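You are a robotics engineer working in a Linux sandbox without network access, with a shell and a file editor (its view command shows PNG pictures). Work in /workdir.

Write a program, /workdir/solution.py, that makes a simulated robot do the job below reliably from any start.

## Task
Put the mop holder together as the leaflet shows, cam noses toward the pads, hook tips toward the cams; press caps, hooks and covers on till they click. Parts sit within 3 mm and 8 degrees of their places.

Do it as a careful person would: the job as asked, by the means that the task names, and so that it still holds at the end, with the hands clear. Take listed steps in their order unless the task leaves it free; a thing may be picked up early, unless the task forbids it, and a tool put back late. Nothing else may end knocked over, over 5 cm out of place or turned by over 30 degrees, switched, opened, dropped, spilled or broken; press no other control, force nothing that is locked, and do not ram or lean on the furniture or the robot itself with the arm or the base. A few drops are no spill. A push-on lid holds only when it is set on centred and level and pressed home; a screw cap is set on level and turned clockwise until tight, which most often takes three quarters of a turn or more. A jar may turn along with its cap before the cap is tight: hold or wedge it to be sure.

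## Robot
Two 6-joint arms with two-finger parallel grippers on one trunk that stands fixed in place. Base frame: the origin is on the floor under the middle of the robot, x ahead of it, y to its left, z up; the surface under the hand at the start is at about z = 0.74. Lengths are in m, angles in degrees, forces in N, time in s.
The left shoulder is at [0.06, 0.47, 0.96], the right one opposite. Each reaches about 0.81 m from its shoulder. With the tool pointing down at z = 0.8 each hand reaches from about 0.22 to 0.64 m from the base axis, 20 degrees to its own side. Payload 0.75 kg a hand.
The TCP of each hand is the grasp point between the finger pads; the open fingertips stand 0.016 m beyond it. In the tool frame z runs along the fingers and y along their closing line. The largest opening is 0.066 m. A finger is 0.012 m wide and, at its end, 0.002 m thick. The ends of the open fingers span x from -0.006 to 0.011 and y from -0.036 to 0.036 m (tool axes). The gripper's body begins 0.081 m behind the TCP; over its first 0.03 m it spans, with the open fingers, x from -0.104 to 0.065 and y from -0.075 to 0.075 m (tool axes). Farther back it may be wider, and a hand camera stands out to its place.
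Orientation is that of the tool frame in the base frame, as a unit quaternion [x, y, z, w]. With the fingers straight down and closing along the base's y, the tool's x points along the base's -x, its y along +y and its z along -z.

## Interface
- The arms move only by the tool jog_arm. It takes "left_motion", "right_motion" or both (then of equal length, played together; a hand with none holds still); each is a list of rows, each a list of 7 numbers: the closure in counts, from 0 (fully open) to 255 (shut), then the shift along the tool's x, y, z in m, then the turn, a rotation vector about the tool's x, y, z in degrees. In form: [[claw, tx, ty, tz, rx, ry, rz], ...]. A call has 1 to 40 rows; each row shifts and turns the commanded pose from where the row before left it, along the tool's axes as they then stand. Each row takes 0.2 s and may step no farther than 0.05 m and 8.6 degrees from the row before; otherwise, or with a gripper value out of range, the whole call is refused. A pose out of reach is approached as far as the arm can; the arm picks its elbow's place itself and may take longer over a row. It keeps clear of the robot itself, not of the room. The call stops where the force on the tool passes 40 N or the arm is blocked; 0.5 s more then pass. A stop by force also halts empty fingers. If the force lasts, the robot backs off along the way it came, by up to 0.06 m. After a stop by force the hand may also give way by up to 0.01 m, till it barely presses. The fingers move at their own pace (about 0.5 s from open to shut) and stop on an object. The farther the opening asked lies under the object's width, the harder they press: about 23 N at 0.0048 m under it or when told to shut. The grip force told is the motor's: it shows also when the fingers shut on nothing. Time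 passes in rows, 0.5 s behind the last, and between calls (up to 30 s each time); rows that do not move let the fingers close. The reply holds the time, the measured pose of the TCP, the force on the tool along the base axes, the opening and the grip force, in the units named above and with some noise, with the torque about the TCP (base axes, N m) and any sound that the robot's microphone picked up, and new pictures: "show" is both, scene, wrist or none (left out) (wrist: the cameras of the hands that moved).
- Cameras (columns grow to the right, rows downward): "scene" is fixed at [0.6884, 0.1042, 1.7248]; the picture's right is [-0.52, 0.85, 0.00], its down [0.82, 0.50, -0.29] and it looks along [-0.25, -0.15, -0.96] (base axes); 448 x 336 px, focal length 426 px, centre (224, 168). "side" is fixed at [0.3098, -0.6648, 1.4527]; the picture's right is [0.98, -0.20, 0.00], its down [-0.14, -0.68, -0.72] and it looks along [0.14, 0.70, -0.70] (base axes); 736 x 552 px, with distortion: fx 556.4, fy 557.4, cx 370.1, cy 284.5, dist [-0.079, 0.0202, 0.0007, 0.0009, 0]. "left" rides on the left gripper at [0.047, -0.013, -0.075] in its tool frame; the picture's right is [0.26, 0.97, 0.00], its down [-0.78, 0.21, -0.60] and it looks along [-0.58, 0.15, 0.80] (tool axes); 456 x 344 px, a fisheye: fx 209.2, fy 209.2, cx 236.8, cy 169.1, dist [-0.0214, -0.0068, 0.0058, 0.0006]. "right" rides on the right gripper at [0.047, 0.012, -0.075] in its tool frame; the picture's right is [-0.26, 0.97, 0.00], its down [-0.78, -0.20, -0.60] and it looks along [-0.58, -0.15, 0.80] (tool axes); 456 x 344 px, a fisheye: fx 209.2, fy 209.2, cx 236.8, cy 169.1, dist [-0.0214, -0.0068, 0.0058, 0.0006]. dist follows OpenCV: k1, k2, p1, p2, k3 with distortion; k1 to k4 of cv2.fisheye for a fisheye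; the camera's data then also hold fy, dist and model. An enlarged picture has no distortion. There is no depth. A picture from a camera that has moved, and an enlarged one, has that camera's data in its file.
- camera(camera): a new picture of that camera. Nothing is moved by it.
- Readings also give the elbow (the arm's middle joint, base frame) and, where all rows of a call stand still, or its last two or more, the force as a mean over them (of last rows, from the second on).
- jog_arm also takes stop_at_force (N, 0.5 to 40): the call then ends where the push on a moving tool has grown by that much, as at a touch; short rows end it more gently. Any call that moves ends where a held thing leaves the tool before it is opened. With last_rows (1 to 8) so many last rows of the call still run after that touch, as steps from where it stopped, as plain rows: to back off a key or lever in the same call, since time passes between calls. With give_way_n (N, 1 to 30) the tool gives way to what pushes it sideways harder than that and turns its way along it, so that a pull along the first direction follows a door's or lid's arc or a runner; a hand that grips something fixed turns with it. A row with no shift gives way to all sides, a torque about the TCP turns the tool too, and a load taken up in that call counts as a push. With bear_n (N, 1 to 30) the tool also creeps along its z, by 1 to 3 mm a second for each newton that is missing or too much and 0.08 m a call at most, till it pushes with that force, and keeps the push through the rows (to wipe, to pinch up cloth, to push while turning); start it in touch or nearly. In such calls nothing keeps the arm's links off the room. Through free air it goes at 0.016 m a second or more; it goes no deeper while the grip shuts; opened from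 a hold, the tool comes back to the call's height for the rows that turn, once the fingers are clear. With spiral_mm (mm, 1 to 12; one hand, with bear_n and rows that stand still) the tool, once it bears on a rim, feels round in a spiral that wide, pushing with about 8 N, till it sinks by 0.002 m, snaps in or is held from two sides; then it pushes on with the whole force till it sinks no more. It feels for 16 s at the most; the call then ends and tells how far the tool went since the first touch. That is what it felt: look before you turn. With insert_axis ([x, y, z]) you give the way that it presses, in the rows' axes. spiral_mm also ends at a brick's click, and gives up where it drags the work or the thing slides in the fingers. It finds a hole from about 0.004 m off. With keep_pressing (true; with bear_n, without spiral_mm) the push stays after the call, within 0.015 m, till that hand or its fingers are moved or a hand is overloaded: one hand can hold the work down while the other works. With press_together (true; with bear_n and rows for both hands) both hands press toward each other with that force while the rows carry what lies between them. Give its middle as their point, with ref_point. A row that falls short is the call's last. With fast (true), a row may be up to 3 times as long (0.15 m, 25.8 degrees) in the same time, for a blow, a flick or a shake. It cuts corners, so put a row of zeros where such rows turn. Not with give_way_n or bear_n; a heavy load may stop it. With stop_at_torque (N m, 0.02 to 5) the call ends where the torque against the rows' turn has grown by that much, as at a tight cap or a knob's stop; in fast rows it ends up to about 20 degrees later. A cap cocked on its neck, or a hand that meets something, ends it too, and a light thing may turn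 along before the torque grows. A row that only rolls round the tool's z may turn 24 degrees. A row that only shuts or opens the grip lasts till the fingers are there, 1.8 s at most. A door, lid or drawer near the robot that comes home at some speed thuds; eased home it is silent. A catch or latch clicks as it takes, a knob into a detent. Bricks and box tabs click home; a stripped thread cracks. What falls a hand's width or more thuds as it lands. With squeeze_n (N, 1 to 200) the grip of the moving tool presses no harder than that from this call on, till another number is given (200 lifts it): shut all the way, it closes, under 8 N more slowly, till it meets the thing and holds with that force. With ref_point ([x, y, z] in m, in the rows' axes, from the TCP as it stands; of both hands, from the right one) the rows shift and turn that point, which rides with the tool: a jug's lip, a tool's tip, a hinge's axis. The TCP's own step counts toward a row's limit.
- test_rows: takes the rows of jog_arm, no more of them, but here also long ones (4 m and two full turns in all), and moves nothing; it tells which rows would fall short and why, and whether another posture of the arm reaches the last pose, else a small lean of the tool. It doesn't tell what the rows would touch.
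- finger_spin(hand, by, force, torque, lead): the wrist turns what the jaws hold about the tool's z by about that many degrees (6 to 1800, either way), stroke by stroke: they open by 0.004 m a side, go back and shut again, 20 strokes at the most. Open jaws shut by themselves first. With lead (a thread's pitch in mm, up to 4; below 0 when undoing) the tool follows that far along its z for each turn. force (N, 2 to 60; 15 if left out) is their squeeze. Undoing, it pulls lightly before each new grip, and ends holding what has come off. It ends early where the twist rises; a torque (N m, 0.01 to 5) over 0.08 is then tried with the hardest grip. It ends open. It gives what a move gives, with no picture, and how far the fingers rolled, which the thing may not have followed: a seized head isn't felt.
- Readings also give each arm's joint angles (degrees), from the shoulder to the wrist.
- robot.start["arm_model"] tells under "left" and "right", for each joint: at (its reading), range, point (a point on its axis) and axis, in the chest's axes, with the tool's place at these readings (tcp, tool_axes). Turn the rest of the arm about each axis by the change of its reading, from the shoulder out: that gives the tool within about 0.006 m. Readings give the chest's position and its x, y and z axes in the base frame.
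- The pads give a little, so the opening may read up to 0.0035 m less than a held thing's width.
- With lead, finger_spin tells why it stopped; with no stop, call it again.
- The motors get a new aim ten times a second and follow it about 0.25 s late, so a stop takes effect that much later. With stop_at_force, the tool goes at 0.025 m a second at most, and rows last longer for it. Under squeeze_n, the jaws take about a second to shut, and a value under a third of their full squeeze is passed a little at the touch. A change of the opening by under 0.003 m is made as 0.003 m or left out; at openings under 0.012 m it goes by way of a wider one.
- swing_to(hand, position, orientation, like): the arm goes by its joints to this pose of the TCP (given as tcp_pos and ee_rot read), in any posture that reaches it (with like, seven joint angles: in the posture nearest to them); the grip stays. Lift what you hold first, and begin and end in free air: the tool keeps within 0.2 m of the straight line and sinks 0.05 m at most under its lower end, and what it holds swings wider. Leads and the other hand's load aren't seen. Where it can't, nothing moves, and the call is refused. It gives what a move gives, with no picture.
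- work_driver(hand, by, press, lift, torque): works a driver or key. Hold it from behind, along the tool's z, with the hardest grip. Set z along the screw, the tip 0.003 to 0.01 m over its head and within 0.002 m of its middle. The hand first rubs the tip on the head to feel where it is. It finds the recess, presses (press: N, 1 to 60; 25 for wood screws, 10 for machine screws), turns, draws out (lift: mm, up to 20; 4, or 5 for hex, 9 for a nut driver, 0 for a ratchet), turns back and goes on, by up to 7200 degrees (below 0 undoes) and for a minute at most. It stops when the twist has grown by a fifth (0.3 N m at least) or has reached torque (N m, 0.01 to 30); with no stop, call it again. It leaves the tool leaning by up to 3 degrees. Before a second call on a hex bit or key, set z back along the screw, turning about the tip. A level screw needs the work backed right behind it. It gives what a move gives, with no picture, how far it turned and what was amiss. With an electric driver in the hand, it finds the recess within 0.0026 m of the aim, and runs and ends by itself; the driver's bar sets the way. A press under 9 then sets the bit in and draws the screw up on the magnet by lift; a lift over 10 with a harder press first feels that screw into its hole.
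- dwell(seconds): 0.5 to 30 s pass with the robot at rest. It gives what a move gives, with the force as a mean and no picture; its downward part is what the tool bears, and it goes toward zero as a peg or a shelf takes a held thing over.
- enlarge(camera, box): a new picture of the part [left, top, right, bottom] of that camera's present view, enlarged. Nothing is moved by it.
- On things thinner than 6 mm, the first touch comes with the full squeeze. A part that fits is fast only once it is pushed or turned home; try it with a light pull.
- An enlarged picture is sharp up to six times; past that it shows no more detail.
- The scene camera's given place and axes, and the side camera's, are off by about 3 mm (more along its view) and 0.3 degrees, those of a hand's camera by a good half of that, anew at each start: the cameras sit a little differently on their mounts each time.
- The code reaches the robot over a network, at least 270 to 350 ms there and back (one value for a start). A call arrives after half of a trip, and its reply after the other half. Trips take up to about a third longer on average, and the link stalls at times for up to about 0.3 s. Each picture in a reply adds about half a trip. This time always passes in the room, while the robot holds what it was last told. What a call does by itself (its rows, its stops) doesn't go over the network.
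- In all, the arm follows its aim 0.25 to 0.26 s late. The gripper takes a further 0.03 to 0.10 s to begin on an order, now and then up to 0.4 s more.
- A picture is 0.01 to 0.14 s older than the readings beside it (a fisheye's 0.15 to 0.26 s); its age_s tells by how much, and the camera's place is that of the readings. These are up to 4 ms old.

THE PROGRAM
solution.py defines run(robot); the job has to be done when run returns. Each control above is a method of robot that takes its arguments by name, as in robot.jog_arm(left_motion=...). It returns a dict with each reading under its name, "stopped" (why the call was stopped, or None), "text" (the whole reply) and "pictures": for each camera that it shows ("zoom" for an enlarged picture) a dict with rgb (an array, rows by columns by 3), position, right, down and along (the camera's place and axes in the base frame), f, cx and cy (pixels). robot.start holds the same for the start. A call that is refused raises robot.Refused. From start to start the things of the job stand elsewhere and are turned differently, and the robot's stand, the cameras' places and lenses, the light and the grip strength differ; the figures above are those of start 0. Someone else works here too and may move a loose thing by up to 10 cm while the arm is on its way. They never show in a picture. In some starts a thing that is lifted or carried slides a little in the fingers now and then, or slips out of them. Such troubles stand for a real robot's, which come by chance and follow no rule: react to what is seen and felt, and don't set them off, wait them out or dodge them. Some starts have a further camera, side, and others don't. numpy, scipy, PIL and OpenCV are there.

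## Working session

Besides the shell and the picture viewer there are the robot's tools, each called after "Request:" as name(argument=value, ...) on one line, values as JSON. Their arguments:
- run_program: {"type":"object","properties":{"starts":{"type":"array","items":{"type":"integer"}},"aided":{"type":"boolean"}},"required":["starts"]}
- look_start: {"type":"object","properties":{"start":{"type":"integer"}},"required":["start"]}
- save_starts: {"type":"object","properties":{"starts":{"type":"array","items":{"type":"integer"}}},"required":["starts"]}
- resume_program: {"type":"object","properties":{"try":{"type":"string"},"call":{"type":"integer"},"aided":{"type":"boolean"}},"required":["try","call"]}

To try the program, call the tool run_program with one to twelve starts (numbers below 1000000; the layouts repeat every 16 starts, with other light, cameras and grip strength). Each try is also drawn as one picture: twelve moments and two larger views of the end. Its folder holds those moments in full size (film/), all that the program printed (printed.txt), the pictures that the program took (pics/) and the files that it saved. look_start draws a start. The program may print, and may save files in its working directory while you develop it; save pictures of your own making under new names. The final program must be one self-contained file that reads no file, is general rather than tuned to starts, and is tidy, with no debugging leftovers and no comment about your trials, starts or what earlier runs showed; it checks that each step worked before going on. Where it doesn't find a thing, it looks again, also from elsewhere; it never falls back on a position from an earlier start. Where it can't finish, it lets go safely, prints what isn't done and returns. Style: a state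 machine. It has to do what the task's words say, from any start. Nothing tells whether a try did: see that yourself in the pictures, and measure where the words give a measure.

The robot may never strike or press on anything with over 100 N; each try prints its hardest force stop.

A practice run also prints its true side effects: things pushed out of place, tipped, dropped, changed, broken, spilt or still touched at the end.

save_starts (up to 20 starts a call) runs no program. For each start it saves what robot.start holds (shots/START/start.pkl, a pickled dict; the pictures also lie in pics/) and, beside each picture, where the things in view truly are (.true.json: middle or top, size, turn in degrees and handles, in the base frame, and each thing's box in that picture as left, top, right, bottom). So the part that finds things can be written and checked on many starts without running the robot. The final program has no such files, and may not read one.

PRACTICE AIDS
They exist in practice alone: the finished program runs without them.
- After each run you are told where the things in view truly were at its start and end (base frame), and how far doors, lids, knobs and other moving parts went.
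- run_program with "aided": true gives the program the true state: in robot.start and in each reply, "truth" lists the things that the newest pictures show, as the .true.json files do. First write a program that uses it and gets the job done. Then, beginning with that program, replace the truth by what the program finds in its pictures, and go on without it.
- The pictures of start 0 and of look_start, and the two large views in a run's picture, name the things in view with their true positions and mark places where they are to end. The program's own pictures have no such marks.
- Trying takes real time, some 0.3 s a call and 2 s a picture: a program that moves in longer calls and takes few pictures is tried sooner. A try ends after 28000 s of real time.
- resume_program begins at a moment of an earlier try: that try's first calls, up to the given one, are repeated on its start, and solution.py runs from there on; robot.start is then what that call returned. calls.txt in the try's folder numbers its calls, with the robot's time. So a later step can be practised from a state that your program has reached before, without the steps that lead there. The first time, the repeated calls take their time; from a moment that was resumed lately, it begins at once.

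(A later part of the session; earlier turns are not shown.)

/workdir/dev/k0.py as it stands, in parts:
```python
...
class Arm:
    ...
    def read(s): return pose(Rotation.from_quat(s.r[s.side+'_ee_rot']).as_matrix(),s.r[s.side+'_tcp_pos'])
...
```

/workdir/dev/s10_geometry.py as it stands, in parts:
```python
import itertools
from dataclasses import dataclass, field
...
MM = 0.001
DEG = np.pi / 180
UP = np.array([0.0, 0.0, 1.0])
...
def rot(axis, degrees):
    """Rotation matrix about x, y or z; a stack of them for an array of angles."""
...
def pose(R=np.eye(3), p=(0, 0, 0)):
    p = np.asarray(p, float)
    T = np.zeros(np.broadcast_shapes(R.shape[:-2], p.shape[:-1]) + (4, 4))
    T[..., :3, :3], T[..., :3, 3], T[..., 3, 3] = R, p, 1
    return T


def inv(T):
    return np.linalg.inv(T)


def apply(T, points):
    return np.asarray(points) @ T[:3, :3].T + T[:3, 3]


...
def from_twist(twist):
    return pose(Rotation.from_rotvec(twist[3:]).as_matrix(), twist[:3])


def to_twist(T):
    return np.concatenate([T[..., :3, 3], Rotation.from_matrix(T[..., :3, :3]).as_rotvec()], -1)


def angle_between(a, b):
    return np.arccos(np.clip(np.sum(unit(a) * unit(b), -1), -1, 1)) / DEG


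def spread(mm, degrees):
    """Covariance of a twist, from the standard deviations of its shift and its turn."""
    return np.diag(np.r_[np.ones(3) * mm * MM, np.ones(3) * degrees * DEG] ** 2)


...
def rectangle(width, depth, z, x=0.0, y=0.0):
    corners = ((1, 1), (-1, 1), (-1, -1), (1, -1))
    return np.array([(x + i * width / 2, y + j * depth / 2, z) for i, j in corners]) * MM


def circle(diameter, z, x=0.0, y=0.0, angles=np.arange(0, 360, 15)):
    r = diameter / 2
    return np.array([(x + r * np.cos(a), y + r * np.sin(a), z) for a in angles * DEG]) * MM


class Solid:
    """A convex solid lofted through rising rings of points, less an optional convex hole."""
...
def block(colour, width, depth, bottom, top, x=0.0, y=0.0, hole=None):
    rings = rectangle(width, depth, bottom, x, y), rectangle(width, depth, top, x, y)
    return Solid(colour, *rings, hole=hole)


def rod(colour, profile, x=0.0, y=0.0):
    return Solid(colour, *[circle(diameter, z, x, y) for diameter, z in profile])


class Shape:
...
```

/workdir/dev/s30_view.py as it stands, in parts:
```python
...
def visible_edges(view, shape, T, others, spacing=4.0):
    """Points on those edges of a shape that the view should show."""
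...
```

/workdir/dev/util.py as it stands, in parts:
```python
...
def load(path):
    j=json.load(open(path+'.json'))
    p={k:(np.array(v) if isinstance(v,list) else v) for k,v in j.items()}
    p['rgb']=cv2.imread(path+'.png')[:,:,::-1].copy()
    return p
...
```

View /workdir/pics/m.png

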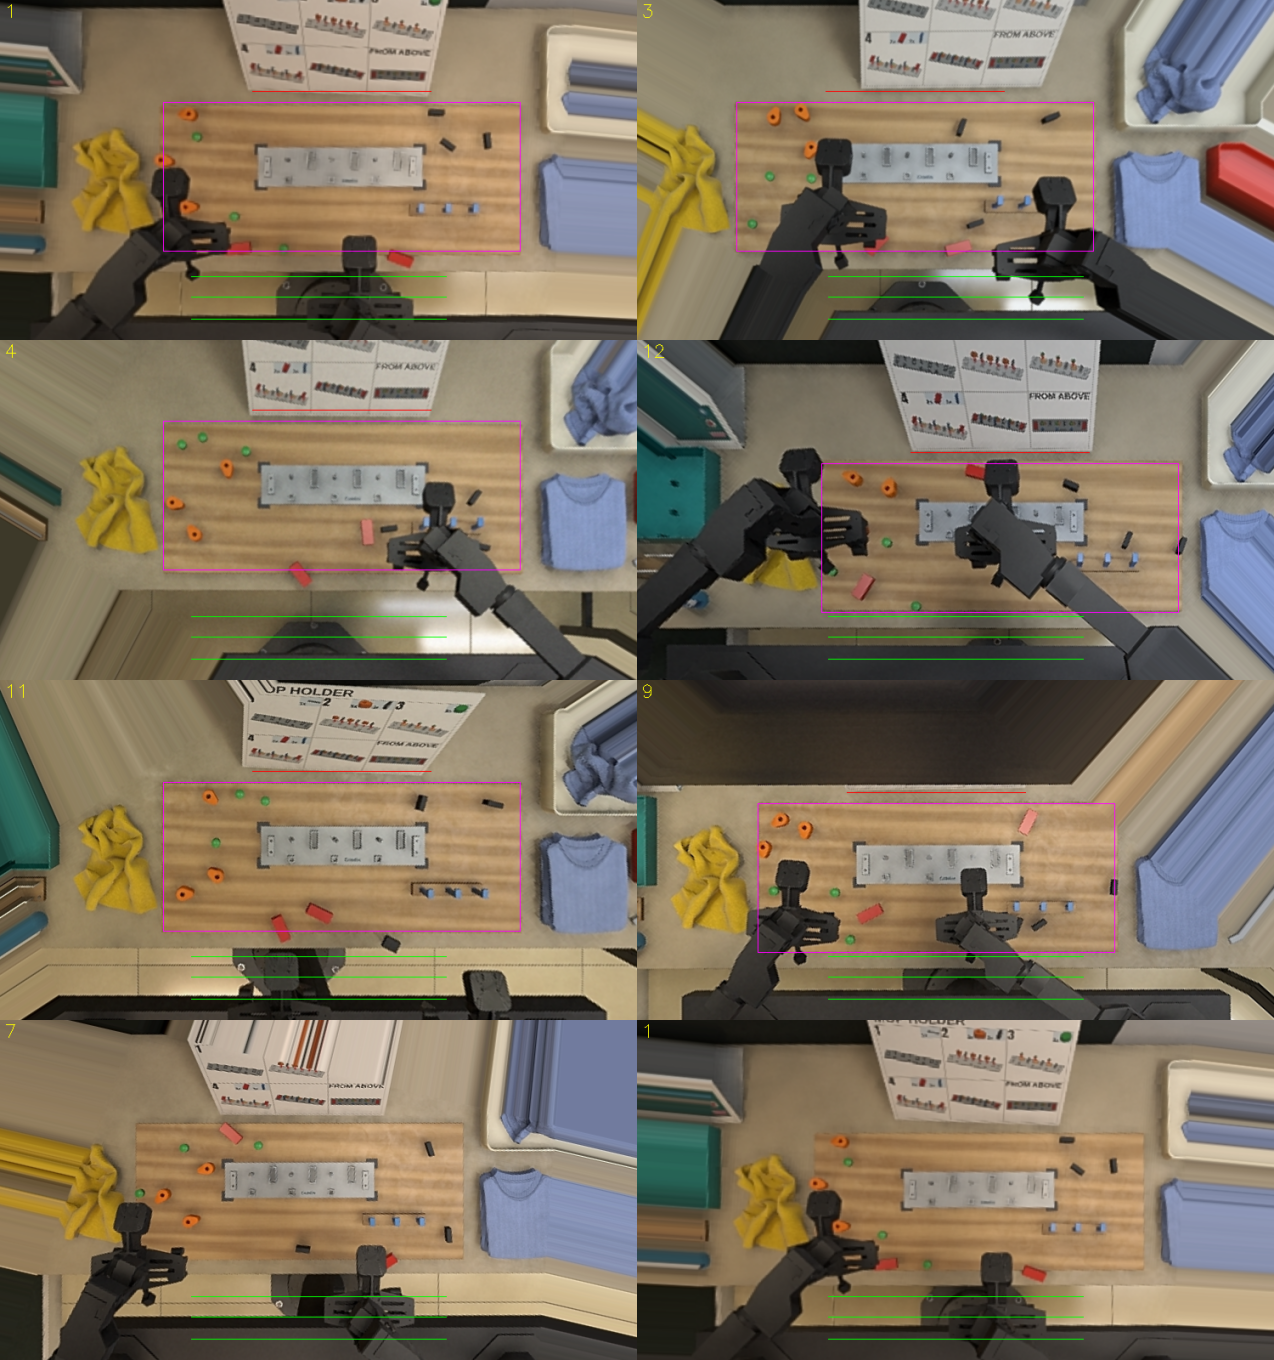

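```bash
cd /workdir/dev; cat > s20_things.py <<'E'


# ---------------------------------------------------------------------------
# The things of the job, in millimetres. The rail's frame lies on the board under
# the rail's middle: x runs from each pin to its pad, y from the hooks to the pins.
# ---------------------------------------------------------------------------

GREY, WOOD, BEIGE, BLACK = (150, 153, 157), (175, 138, 95), (160, 150, 130), (40, 40, 40)
ORANGE, GREEN, RED, BLUE = (215, 105, 25), (45, 135, 50), (195, 60, 55), (65, 120, 185)

BOARD_LEVEL = 0.749
BOARD_LOW, BOARD_HIGH = np.array([-420, -205]) * MM, np.array([420, 145]) * MM
PINS = [(x, 16) for x in (-120, -20, 80)]
POCKETS = [(x, 14) for x in (-67, 33, 133)]
SOCKETS = [(x, -30) for x in (-120, -20, 80)]
BOSSES = [(-167, 0), (167, 0)]
STAND_HOLES = [(x, -100) for x in (180, 240, 300)]


def make_rail():
    solids = [block(GREY, 379.6, 89.6, 0.4, 7.9)]
    for at in PINS:
        solids.append(rod(GREY, [(9.9, 7.9), (9.9, 31.2), (9.2, 32.6)], *at))
        solids.append(rod(GREY, [(5.6, 32.6), (5.6, 38.8), (3.1, 41.1)], *at))
    for at in POCKETS:
        hole = block(GREY, 13.2, 37.2, 8, 17.7, *at)
        solids.append(block(GREY, 18.6, 42.7, 7.9, 17.7, *at, hole=hole))
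    for at in SOCKETS:
        hole = block(GREY, 9, 9, 8, 15.8, *at)
        solids.append(block(GREY, 15.7, 15.7, 7.9, 15.8, *at, hole=hole))
        solids.append(block((66, 67, 69), 9.2, 9.2, 7.9, 8.1, *at))
    for x, y in BOSSES:
        sizes = (15.8, 47.9, 7.9), (15.8, 47.9, 14.2), (13.1, 45.1, 17.3)
        solids.append(Solid(GREY, *[rectangle(*size, x, y) for size in sizes]))
        solids += [rod((70, 70, 70), [(6, 17), (6, 17.35)], x, screw) for screw in (-13, 13)]
    return Shape(*solids)


def make_bench():
    """The hooks' stand, the brackets round the rail, the board and the table."""
    solids = [block(WOOD, 160, 28, 0, 14, *STAND_HOLES[1])]
    for i, j in itertools.product((-1, 1), repeat=2):
        solids.append(block(BLACK, 29, 8, 0, 6, i * 184.5, j * 50))
        solids.append(block(BLACK, 8, 29, 0, 6, i * 195, j * 39.5))
    board, table = block(WOOD, 840, 350, -9, 0, 0, -30), block(BEIGE, 2000, 540, -30, -9, 0, 20)
    return Shape(*solids, board, table)


def make_cam():
    def ring(z):
        return np.vstack([circle(15.7, z, 17, 0, np.linspace(-69.3, 69.3, 11)),
                          circle(27.7, z, 0, 0, np.linspace(69.3, 290.7, 17))])
    bore = rod(ORANGE, [(10.9, 0.3), (10.9, 23.7)])
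    return Shape(Solid(ORANGE, ring(0.3), ring(23.7), hole=bore))


def make_pad():
    sizes = (9, 32.7, 0.3), (12, 35.8, 3.4), (12, 35.8, 27.7)
    return Shape(Solid(BLACK, *[rectangle(*size) for size in sizes]))


def make_cap():
    rings = [circle(*size) for size in ((20.9, 0.2), (20.9, 11.6), (11, 13.3), (1, 14))]
    return Shape(Solid(GREEN, *rings, hole=rod(GREEN, [(6.6, 0.2), (6.6, 9)])))


def make_hook():
    peg = Solid(BLUE, rectangle(5, 5, 0), rectangle(7.8, 7.8, 3), rectangle(7.8, 7.8, 11))
    return Shape(peg, block(BLUE, 11.5, 11.7, 11, 13), block(BLUE, 11.3, 7.8, 13, 54.2),
                 block(BLUE, 11.4, 19.6, 54.2, 60.7, 0, 5.9))


def make_cover():
    return Shape(block(RED, 24.5, 57, 0.1, 14.9, hole=block(RED, 17, 49, 0.1, 11)))


RAIL, BENCH = make_rail(), make_bench()


def finger_shape(gap):
    """The tapering ends of both fingers, in the tool's frame."""
    half = gap / MM / 2
    return Shape(*[Solid(BLACK, rectangle(35.8, 18.1, -30, -1.6, s * (half + 13.65)),
                         rectangle(10.1, 1.5, 16, 2, s * (half + 0.75))) for s in (-1, 1)])


def palm_shape(gap):
    """The rest of the hand but for its camera: knuckles, slide, wrist and the housing at its back."""
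    knuckle = (42, -81, -6), (56, -45, -3), (56, -37, -3), (40, -29, -2)
    solids = [Solid(BLACK, *[rectangle(width, 22, z, x, s * (gap / MM / 2 + 16))
                             for width, z, x in knuckle]) for s in (-1, 1)]
    housing = (22, -138, -76), (58, -113, -89), (8, -91, -103)
    solids.append(Solid(BLACK, *[rectangle(width, 44, z, x) for width, z, x in housing]))
    return Shape(*solids, block(BLACK, 70, 150, -113, -81, -6), block(BLACK, 66, 56, -225, -113, -3),
                 block(BLACK, 40, 30, -135, -113, -52))


def camera_shape(side):
    y = 14.5 if side == "right" else -14.5
    return Shape(Solid(BLACK, rectangle(6, 18, -71.5, 54, y), rectangle(24, 22, -83, 53, y),
                       rectangle(8, 18, -95, 52, y)))


PINCH = np.array([2, 0, 14]) * MM   # where the fingertips bear on a thing, in the tool's frame


@dataclass
class Grip:
    """A way to pinch a part; at heading 0 the fingers close along its y."""
    heading: float
    point: tuple
    width: float
    cost: float = 0.0
    tilts: tuple = (0, 180)   # least and greatest lean of the tool from the part's axis


@dataclass(eq=False)
class Kind:
    name: str
    shape: Shape
    places: list        # of its seats on the rail
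    level: float        # of its foot when it is seated
    entry: float        # how far above that it first meets the rail
    turns: tuple        # turns about its axis that leave it the same
    rests: list         # how it can lie on a flat top
    grips: list
    clicks: bool
    grasps: np.ndarray = field(init=False)   # tool poses in the part's frame
    widths: np.ndarray = field(init=False)
    costs: np.ndarray = field(init=False)

    def __post_init__(self):
        found = []
        for grip, flip, tilt in itertools.product(self.grips, (0, 180), range(-175, 181, 5)):
            if grip.tilts[0] <= abs(tilt) <= grip.tilts[1]:
                R = rot("z", grip.heading + flip) @ rot("y", 180 - tilt)
                found.append((pose(R, np.array(grip.point) * MM - R @ PINCH), grip.width * MM, grip.cost))
        self.grasps, self.widths, self.costs = (np.array(column) for column in zip(*found))

    def lying(self, R, centre, level):
        """Its pose when it is turned by R, has its centre over this point and stands on this level."""
        turned = self.shape.points @ R.T
        return pose(R, [*(centre[:2] - (R @ self.shape.centre)[:2]), level - turned[:, 2].min()])


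UPRIGHT, UPSIDE_DOWN = np.eye(3), rot("x", 180)

CAM = Kind("cam", make_cam(), PINS, 8, 33, (0,), [UPRIGHT, rot("x", 90) @ rot("z", -20.7)],
           [Grip(heading, (0, 0, 12), 28, abs(heading) / 30) for heading in (-16, -8, 0, 8, 16)]
           + [Grip(90, (5.5, 0, 12), 39, 2.0)], clicks=False)
PAD = Kind("pad", make_pad(), POCKETS, 8, 10, (0, 180),
           [UPRIGHT, rot("y", 90), rot("x", 90), UPSIDE_DOWN],
           [Grip(0, (0, 0, 17.5), 36)]
           + [Grip(90, (0, y, 17.5), 12, 0.5 + abs(y) / 12) for y in (-9, 0, 9)], clicks=False)
CAP = Kind("cap", make_cap(), PINS, 32.6, 8.5, tuple(range(0, 360, 15)),
           [UPRIGHT, rot("x", 90), UPSIDE_DOWN],
           [Grip(heading, (0, 0, z), 21, cost)
            for heading in range(0, 180, 15) for z, cost in ((5.5, 0.0), (7, 0.4))], clicks=True)
HOOK = Kind("hook", make_hook(), SOCKETS, 5, 11, (0,),
            [rot("y", 90), rot("y", -90), rot("x", 92.3), rot("x", -76.7)],
            [Grip(90, (0, 0, z), 12, abs(z - 34) / 20) for z in (26, 34, 44)]
            + [Grip(0, (0, 0, 28), 8, 1.5, tilts=(45, 135))], clicks=True)
COVER = Kind("cover", make_cover(), BOSSES, 8, 9.4, (0, 180),
             [UPRIGHT, rot("y", 90), UPSIDE_DOWN],
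             [Grip(90, (0, y, z), 25, abs(y) / 12 + (z - 6) / 6)
              for y in (-16, -8, 0, 8, 16) for z in (6, 8.5)]
             + [Grip(0, (0, 0, 7.5), 58, 1.0)], clicks=True)

KINDS = (CAM, PAD, CAP, HOOK, COVER)
LEAFLET_STEPS = ((CAM, PAD), (CAP,), (HOOK, COVER))
E
cat > s40_kinematics.py <<'E'


# ---------------------------------------------------------------------------
# The arm's geometry, and how the hand's true pose differs from its readings
# ---------------------------------------------------------------------------

UPPER_ARM = np.array([0.0595, 0.0, 0.3])
FOREARM, WRIST_TO_TCP = 0.3, 0.1997
STRAIGHT_ELBOW = np.arctan2(UPPER_ARM[0], UPPER_ARM[2]) / DEG
JOINT_LOW = np.array([-100, -60, 17, -110, 10, -168])
JOINT_HIGH = np.array([110, 67, 160, 110, 122, 168])


class Chain:
    """One arm as its motors read it. Joints are in degrees; all methods take stacks, too."""

    def __init__(self, side, shoulder):
        self.shoulder = shoulder
        self.signs = np.where([1, 0, 0, 1, 0, 1], 1.0 if side == "right" else -1.0, 1.0)

    def frames(self, joints):
        """Poses of the elbow, the wrist and the tool."""
        q = np.moveaxis(joints * self.signs, -1, 0)
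        elbow = pose(rot("z", q[0]) @ rot("y", q[1]), self.shoulder) @ pose(rot("y", q[2]), UPPER_ARM)
        wrist = elbow @ pose(rot("z", q[3]) @ rot("y", q[4]) @ rot("z", q[5]), FOREARM * UP)
        return elbow, wrist, wrist @ pose(p=WRIST_TO_TCP * UP)

    def tool(self, joints):
        return self.frames(joints)[2]

    def joints(self, T):
        """Joints for a tool pose; out of reach, the arm points straight at it."""
        x, y, z = np.moveaxis(T[..., :3, 3] - WRIST_TO_TCP * T[..., :3, 2] - self.shoulder, -1, 0)
        upper = np.linalg.norm(UPPER_ARM)
        cosine = (x * x + y * y + z * z - upper ** 2 - FOREARM ** 2) / (2 * upper * FOREARM)
        bend = np.arccos(np.clip(cosine, -1, 1))
        lag = np.arctan2(FOREARM * np.sin(bend), upper + FOREARM * np.cos(bend))
        waist = np.arctan2(y, x) / DEG
        shoulder = (np.arctan2(np.hypot(x, y), z) - lag) / DEG - STRAIGHT_ELBOW
        elbow = bend / DEG + STRAIGHT_ELBOW
        W = rot("y", -shoulder - elbow) @ rot("z", -waist) @ T[..., :3, :3]
        wrist = [np.arctan2(W[..., 1, 2], W[..., 0, 2]), np.arccos(np.clip(W[..., 2, 2], -1, 1)),
                 np.arctan2(W[..., 2, 1], -W[..., 2, 0])]
        return np.stack([waist, shoulder, elbow] + [a / DEG for a in wrist], -1) * self.signs


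class Calibration:
    """Kalman estimate of the errors of joint zeros, joint scales, the arm's base and its tool."""

    def __init__(self, chain):
        self.chain = chain
        self.values = np.zeros(24)
        deviations = np.r_[1, 1, 1, 2.5, 2.5, 2.5, [0.004] * 6,
                           [4 * MM] * 3, [0.3 * DEG] * 3, [2 * MM] * 3, [0.5 * DEG] * 3]
        self.covariance = np.diag(deviations ** 2)
        self.drift = 2e-4 * self.covariance

    def hand(self, joints, values=None):
        zero, scale, base, tool = np.split(self.values if values is None else values, 4)
        return from_twist(base) @ self.chain.tool(joints * (1 + scale) + zero) @ from_twist(tool)

    def joints(self, T):
        zero, scale, base, tool = np.split(self.values, 4)
        return (self.chain.joints(inv(from_twist(base)) @ T @ inv(from_twist(tool))) - zero) / (1 + scale)

    def _jacobian(self, joints):
        moved = np.array([self.hand(joints, self.values + step) for step in np.eye(24) * 1e-6])
        return to_twist(inv(self.hand(joints)) @ moved).T / 1e-6

    def doubt(self, joints):
        """Covariance of the hand's predicted pose, as a twist in its own frame."""
        H = self._jacobian(joints)
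        return H @ self.covariance @ H.T + spread(0.8, 0.25)

    def learn(self, joints, seen, covariance):
        H = self._jacobian(joints)
        total = H @ self.covariance @ H.T + covariance + spread(0.5, 0.15)
        gain = self.covariance @ H.T @ np.linalg.inv(total)
        self.values = self.values + gain @ to_twist(inv(self.hand(joints)) @ seen)
        self.covariance = self.covariance - gain @ H @ self.covariance + self.drift


def within_limits(joints, margin=0.0):
    return np.all((joints >= JOINT_LOW + margin) & (joints <= JOINT_HIGH - margin), -1)


def posture_cost(calibration, T):
    """How awkward hand poses are for an arm; infinite where it can't take them."""
    q = calibration.joints(T)
    lean = angle_between(T[..., :3, 2], -UP)
    cost = (lean / 35) ** 2 + (np.maximum(50 - q[..., 2], 0) / 16) ** 2
    cost += (np.maximum(q[..., 1] - 58, 0) / 6) ** 2 + (np.maximum(30 - q[..., 4], 0) / 12) ** 2
    cost += (q[..., 5] / 250) ** 2 + (np.maximum(np.abs(q[..., 5]) - 150, 0) / 12) ** 2
    return np.where(within_limits(q) & (lean < 62), cost, np.inf)
E
cat > s50_planning.py <<'E'


# ---------------------------------------------------------------------------
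# Clearances, and planning who takes a part how
# ---------------------------------------------------------------------------

def surface_points(shape, spacing):
    """Points spread over a shape's walls, about this far apart."""
    points = []
    for solid in shape.solids:
        for low, high in zip(solid.rings, solid.rings[1:]):
            for ring in np.linspace(low, high, 2 + int(np.abs(high - low).max() / spacing)):
                for a, b in zip(ring, np.roll(ring, -1, 0)):
                    count = 1 + int(np.linalg.norm(b - a) / spacing)
                    points.append(np.linspace(a, b, count, endpoint=False))
    return np.vstack(points)


@functools.lru_cache(maxsize=None)
def hand_points(side, gap_mm):
    """Points on the fingers' ends, and on the rest of the hand."""
    gap = gap_mm * MM
    rest = np.vstack([surface_points(palm_shape(gap), 16 * MM), camera_shape(side).points])
    return surface_points(finger_shape(gap), 6 * MM), rest[rest[:, 2] > -0.15]


class Terrain:
    """Heights of all that stands on the table, on a millimetre grid in the rail's frame."""

    CORNER, SIZE = np.array([-760, -480]), np.array([1520, 860])
    WIDENINGS = (1, 4, 14)
    SURROUNDINGS = Shape(block(BLACK, 130, 520, -9, 45, -495, 15), block(BLACK, 200, 520, -9, 150, -660, 15),
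                         block(BLACK, 300, 520, -9, 65, 610, 15))
    PLATFORM = Shape(block(BLACK, 600, 1400, 800, 835, -110, 0))

    def __init__(self, rail, bodies):
        self.to_rail = inv(rail)
        fixed = [(RAIL, rail), (BENCH, rail), (self.SURROUNDINGS, rail), (self.PLATFORM, np.eye(4))]
        outlines = [apply(self.to_rail @ T, solid.points)
                    for shape, T in fixed + bodies for solid in shape.solids]
        behind = (np.arange(self.SIZE[1]) + self.CORNER[1]) * MM - BOARD_HIGH[1]
        self.heights = {}
        for widening in self.WIDENINGS:
            grid = np.full(self.SIZE[::-1], -9 * MM, np.float32)
            for points in sorted(outlines, key=lambda p: p[:, 2].max()):
                hull = cv2.convexHull(np.rint(points[:, :2] / MM - self.CORNER).astype(np.int32))
                top = float(points[:, 2].max())
                cv2.fillConvexPoly(grid, hull, top)
                cv2.polylines(grid, [hull], True, top, 2 * widening)
            leaflet = 1.75 * (behind + (widening - 12) * MM) - 9 * MM
            self.heights[widening] = np.maximum(grid, leaflet[:, None].astype(np.float32))

    def headroom(self, T, points, widening):
        """For each pose, the least height of the points over the terrain, its things widened so."""
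        local = (self.to_rail @ T).astype(np.float32)
        at = local[..., :3, :3] @ points.T.astype(np.float32) + local[..., :3, 3:]
        x, y = (np.clip(at[..., i, :] / MM - self.CORNER[i] + 0.5, 0, self.SIZE[i] - 1).astype(int)
                for i in (0, 1))
        return (at[..., 2, :] - self.heights[widening][y, x]).min(-1)

    def hand_room(self, side, T, gap, roomy=False):
        """How far the hand could sink before it comes too close to something."""
        tips, rest = hand_points(side, int(round(gap / MM)))
        near, far = (4, 14) if roomy else (1, 4)
        return np.minimum(self.headroom(T, tips, near) - (2.0 if roomy else 0.8) * MM,
                          self.headroom(T, rest, far) - (12 if roomy else 4) * MM)

    def crowding(self, side, T, gaps):
        """Cost of hand poses for lack of room; infinite where the hand would touch something."""
        cost = np.zeros(len(T))
        for gap in np.unique(gaps):
            same = gaps == gap
            cost[same] = np.where(self.hand_room(side, T[same], gap) < 0, np.inf,
                                  1.5 * (self.hand_room(side, T[same], gap, roomy=True) < 0))
        return cost

    def free_spots(self, radius, near, count):
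        """Middles of bare patches of the board, those nearest to a point first."""
        bare = (np.abs(self.heights[1]) < 0.5 * MM).astype(np.uint8)
        room = cv2.distanceTransform(bare, cv2.DIST_L2, 5)[::10, ::10] * MM
        rows, columns = np.nonzero(room > radius)
        local = (np.column_stack([columns, rows]) * 10 + self.CORNER) * MM
        spots = apply(inv(self.to_rail), np.column_stack([local, np.zeros(len(local))]))
        merit = np.linalg.norm(spots[:, :2] - near[:2], axis=1) - 3 * np.minimum(room[rows, columns], 0.06)
        chosen = []
        for spot in spots[np.argsort(merit)]:
            if len(chosen) < count and all(np.linalg.norm(spot - other) > 0.045 for other in chosen):
                chosen.append(spot)
        return chosen


MAX_GAP = 0.066
REACH_IN_PLAY, LET_GO_PLAY = 14 * MM, 5 * MM   # how much wider than a part the fingers stand


def opening(width, play):
    return np.minimum(width + play, MAX_GAP)


@dataclass
class Plan:
    """The next move of a part: this arm takes it with this grasp, to its seat or to a stopover."""
    arm: object
    grasp: np.ndarray
    width: float
    goal: np.ndarray
    final: bool
    cost: float


class Planner:
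    """Finds the cheapest chain of moves that brings a part to a seat.

    Where no one grasp of one arm will do, the part is set down on the board in between,
    which hands it to the other arm or turns it over.
    """

    MOVE_COST, SEAT_WEIGHT, MOST_MOVES = 5.0, 2.0, 4

    def __init__(self, arms, terrain, kind, seat):
        self.arms, self.terrain, self.kind = arms, terrain, kind
        self.seats = seat @ pose(rot("z", kind.turns))
        between = np.mean([arm.chain.shoulder for arm in arms], 0) + (0.32, 0, 0)
        spots = terrain.free_spots(kind.shape.radius + 12 * MM, between, 4)
        self.stopovers = np.array([kind.lying(rot("z", yaw) @ rest, spot, spot[2]) for spot in spots
                                   for rest in kind.rests for yaw in range(0, 360, 20)]).reshape(-1, 4, 4)

    def hand_cost(self, arm, hands, gaps):
        cost = posture_cost(arm.calibration, hands)
        usable = np.isfinite(cost)
        cost[usable] += self.terrain.crowding(arm.side, hands[usable], gaps[usable])
        return cost

    def from_table(self, start, avoid=()):
        """The first move for a part that lies at start. Grasps in avoid, as (arm, pose), cost extra."""
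        kind = self.kind
        places = np.vstack([start[None], self.seats, self.stopovers])
        is_seat = np.r_[False, [True] * len(self.seats), [False] * len(self.stopovers)].astype(bool)
        cost = np.full((len(places), len(self.arms), len(kind.grasps)), np.inf)
        for number, place in enumerate(places):
            hands = place @ kind.grasps
            roll = np.abs(hands[:, 2, 1])
            fit = (hands[:, 2, 2] < -0.45) & (roll < (0.45 if number == 0 else 0.05))
            for a, arm in enumerate(self.arms):
                cost[number, a, fit] = posture_cost(arm.calibration, hands[fit]) + 6 * roll[fit]
        for arm, grasp in avoid:
            alike = np.linalg.norm(to_twist(inv(grasp) @ kind.grasps)[:, 3:], axis=1) < 25 * DEG
            cost[0, self.arms.index(arm), alike] += 2.0
        weight = np.where(is_seat, self.SEAT_WEIGHT, 1.0)[:, None, None]
        unchecked = set(range(len(places)))
        while True:
            total, route, (a, g) = self._cheapest(cost * weight, is_seat)
            if not np.isfinite(total):
                return None
            if not unchecked & set(route):
                return Plan(self.arms[a], kind.grasps[g], kind.widths[g], places[route[1]],
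                            is_seat[route[1]], total)
            for number in unchecked & set(route):
                unchecked.remove(number)
                gaps = opening(kind.widths, LET_GO_PLAY if is_seat[number] else REACH_IN_PLAY)
                for arm, row in zip(self.arms, cost[number]):
                    fit = np.isfinite(row)
                    row[fit] += self.terrain.crowding(arm.side, places[number] @ kind.grasps[fit], gaps[fit])

    def _cheapest(self, cost, is_seat):
        """Total cost, places passed and first (arm, grasp) of the best chain from place 0 to a seat."""
        flat = cost.reshape(len(cost), -1)
        own = np.tile(self.kind.costs, len(self.arms)) + self.MOVE_COST
        holding, origin = flat[0] + own, np.zeros(flat.shape[1], int)
        best, history = (np.inf, [0], (0, 0)), []
        for _ in range(self.MOST_MOVES):
            if holding.min() >= best[0]:
                break
            arriving = flat + holding
            history.append((origin, arriving.argmin(1)))
            arrived = arriving.min(1)
            end = np.where(is_seat, arrived, np.inf).argmin()
            if is_seat[end] and arrived[end] < best[0]:
                route = [end]
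                for came_from, held_by in reversed(history):
                    hold = held_by[route[0]]
                    route.insert(0, came_from[hold])
                best = arrived[end], route, np.unravel_index(hold, cost.shape[1:])
            leaving = flat + np.where(is_seat, np.inf, arrived)[:, None]
            holding, origin = leaving.min(0) + own, leaving.argmin(0)
        return best

    def from_hand(self, arm, grasp, width, wanted):
        """Where a part can go as it now sits in the fingers: the wanted pose, its seat or a stopover."""
        places = np.vstack([wanted[None], self.seats, self.stopovers])
        cost = self.hand_cost(arm, places @ grasp, np.full(len(places), opening(width, LET_GO_PLAY)))
        cost[1:] += 20
        cost[1 + len(self.seats):] += 40 - 10 * self.stopovers[:, 2, 2]
        goal = places[cost.argmin()]
        final = np.linalg.norm(goal[:3, 3] - self.seats[0, :3, 3]) < MM
        return Plan(arm, grasp, width, goal, final, cost.min()) if np.isfinite(cost.min()) else None
E
sed -i 's/^import itertools/import functools\nimport itertools/; /import ConvexHull/d' s10_geometry.py
cat > lib.py <<'E'
import glob,json,pickle,time,os,sys
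for f in sorted(glob.glob('/workdir/dev/s[0-9]*_*.py')): exec(compile(open(f).read(),f,'exec'))
from util import load,save,montage
np.set_printoptions(precision=2,suppress=True,linewidth=200)
U=np.array([1000]*3+[1/DEG]*3)
NAMES={'grip cam':CAM,'grip pad':PAD,'cam cap':CAP,'tool hook':HOOK,'screw cover':COVER}
def truth(s):
    T={}
    for c in ['scene','side','left','right']:
        for x in json.load(open(f'/workdir/shots/{s}/pics/000_{c}.true.json'))['things']:
            if x['name'] in NAMES: T[(x['name'],tuple(x['centre']))]=x
    h=max([k[1] for k in T if k[0]=='tool hook'],key=lambda c:c[1])
    rail=pose(rot('z',-90),(h[0]+0.095,h[1]+0.18,0.749));out=[]
    for x in T.values():
        k=NAMES[x['name']];R=rot('z',x['yaw'])
        if x['tilt']>60: R=R@rot('y',90)
        out.append((k,pose(R,x['centre']-R@k.shape.centre),x))
    return rail,out
def overlay(view,bodies,others=(),k=2):
    im=cv2.resize(np.clip(view.rgb,0,255).astype(np.uint8),None,fx=k,fy=k,interpolation=cv2.INTER_CUBIC)
    for i,(s,T) in enumerate(bodies):
        e=visible_edges(view,s,T,list(others)+[b for j,b in enumerate(bodies) if j!=i],2.5)
        for p in e.pixels: cv2.circle(im,tuple(((p*k+(k-1)/2)*16).round().astype(int)),10,(255,0,255) if s is RAIL else (0,255,255),-1,cv2.LINE_AA,4)
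    return im
E
cat > p1.py <<'E'
from lib import *
class A:
    def __init__(s,side): s.side=side;s.chain=Chain(side,np.array([0.06,0.47 if side=='left' else -0.47,0.96]));s.calibration=Calibration(s.chain)
arms=[A('left'),A('right')]
for s in map(int,sys.argv[1:]):
    rail,parts=truth(s);parts=[[k,T] for k,T,_ in parts];print('START',s,rail[:2,3]);t=time.time()
    for kind in KINDS:
        mine=sorted([p for p in parts if p[0] is kind],key=lambda p:-p[1][1,3])
        for p,pl in zip(mine,kind.places):
            seat=rail@pose(p=np.array([*pl,kind.level])*MM);o=''
            for leg in range(4):
                ter=Terrain(rail,[(q[0].shape,q[1]) for q in parts if q is not p])
                plan=Planner(arms,ter,kind,seat).from_table(p[1])
                if not plan: o+=' NONE';break
                H=plan.goal@plan.grasp;H0=p[1]@plan.grasp
                tl=lambda H:np.degrees(np.arctan2(-H[2,0],-H[2,2]))
                o+=' | %s c%.1f w%.0f tilt %.0f>%.0f'%(plan.arm.side[0],plan.cost,plan.width*1000,tl(H0),tl(H));p[1]=plan.goal
                if plan.final: o+=' q'+str(plan.arm.chain.joints(H).round().astype(int));break
            p[1]=seat;print('  ',kind.name,pl[0],o)
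    print(time.time()-t)
E
python3 p1.py 2 3 11
```

```text
START 2 [ 0.56 -0.05]
   cam -120  | l c16.0 w28 tilt -10>-10 | l c9.0 w28 tilt 35>35 q[ 31  60  53  33  46 -62]
   cam -20  | l c17.9 w28 tilt -25>-25 | r c10.7 w28 tilt 40>40 q[ 32  62  50  39  43 -65]
   cam 80  | l c11.7 w28 tilt 5>5 | r c6.6 w28 tilt 20>20 q[ 27  60  48  18  62 -62]
   pad -67  NONE
   pad 33  | r c7.6 w12 tilt 25>25 q[ 42  60  48 -20  55  51]
   pad 133  | r c5.5 w36 tilt 10>10 q[ 25  58  48  10  70 -68]
   cap -120  | l c8.2 w21 tilt 25>25 q[ 37  58  49   5  48 -11]
   cap -20  | l c12.7 w21 tilt 0>0 | r c7.7 w21 tilt 30>30 q[39 59 48  4 43 -9]
   cap 80  | l c10.7 w21 tilt 10>10 | r c5.6 w21 tilt 15>15 q[33 55 52 -1 58  3]
   hook -120  | r c16.0 w12 tilt -45>32 | l c8.4 w12 tilt -47>30 q[ 48  52  61 -29  49  64]
   hook -20  | r c8.1 w12 tilt 25>25 q[ 48  61  43 -21  61  56]
   hook 80  | r c5.1 w12 tilt 5>5 q[36 55 51 -3 70 37]
   cover -167  | l c16.4 w25 tilt 35>35 | l c7.9 w58 tilt 25>25 q[ 28  60  49  25  61 -73]
   cover 167  | r c6.2 w58 tilt 0>0 q[ 26  56  54   0  70 -64]
4.441725015640259
START 3 [0.52 0.09]
   cam -120  | l c5.2 w28 tilt 5>5 q[ 27  47  70   5  61 -66]
   cam -20  | l c7.3 w39 tilt 10>10 q[40 56 53 -7 63 42]
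   cam 80  | l c11.8 w39 tilt -35>-35 q[  53   63   47  -35   53 -110]
   pad -67  | l c14.8 w12 tilt 45>45 q[ 45  40  99 -79  30 113]
   pad 33  | l c6.6 w12 tilt 20>20 q[ 46  58  51 -17  58  53]
   pad 133  | r c7.6 w36 tilt 30>30 q[ 35  60  50  30  56 -69]
   cap -120  | l c5.1 w21 tilt 0>0 q[28 48 65  0 67 -2]
   cap -20  | l c5.1 w21 tilt 5>5 q[37 57 48 -1 70  7]
   cap 80  | l c7.1 w21 tilt 25>25 q[44 56 53  1 46 -1]
   hook -120  | l c11.7 w8 tilt -45>-45 q[14 39 99 63 51 58]
   hook -20  | r c16.0 w12 tilt -40>37 | l c8.5 w12 tilt -47>30 q[ 48  40  87 -37  38  74]
   hook 80  | r c8.4 w12 tilt -30>-30 q[  57   61   45  -29   60 -111]
   cover -167  | l c6.5 w58 tilt 0>0 q[ 24  43  80   0  57 114]
   cover 167  | r c6.7 w58 tilt 15>15 q[ 37  58  50  13  63 -58]
2.3084046840667725
START 11 [ 0.52 -0.05]
   cam -120  | l c6.5 w28 tilt 20>20 q[ 36  58  51  17  58 -53]
   cam -20  | l c13.5 w28 tilt -15>-15 | r c7.1 w28 tilt 25>25 q[ 38  58  52  19  50 -45]
   cam 80  | l c10.7 w28 tilt 10>10 | r c5.3 w28 tilt 5>5 q[ 34  57  51   4  69 -57]
   pad -67  | r c17.3 w36 tilt 0>0 | l c12.2 w36 tilt -45>45 q[ 33  60  55  51  49 -86]
   pad 33  | r c5.7 w36 tilt 15>15 q[ 35  58  49  14  65 -60]
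   pad 133  | r c5.1 w36 tilt 0>0 q[ 31  51  61   0  68 -59]
   cap -120  | l c5.6 w21 tilt 15>15 q[40 55 51  1 58 -5]
   cap -20  | l c8.5 w21 tilt 35>35 q[47 59 51 -2 35  4]
   cap 80  | l c11.6 w21 tilt 25>25 | r c5.1 w21 tilt 5>5 q[36 53 55 -1 67  6]
   hook -120  | r c16.2 w12 tilt -40>37 | l c8.7 w12 tilt -42>35 q[ 53  45  78 -43  43  82]
   hook -20  | r c5.7 w12 tilt 15>15 q[ 49  57  49 -13  65  54]
   hook 80  | r c5.1 w12 tilt 0>0 q[38 49 63  0 68 38]
   cover -167  | l c6.4 w58 tilt 10>10 q[ 35  55  57   9  63 -58]
   cover 167  | r c6.2 w58 tilt 0>0 q[ 29  46  73   0  61 -61]
2.948282480239868
```

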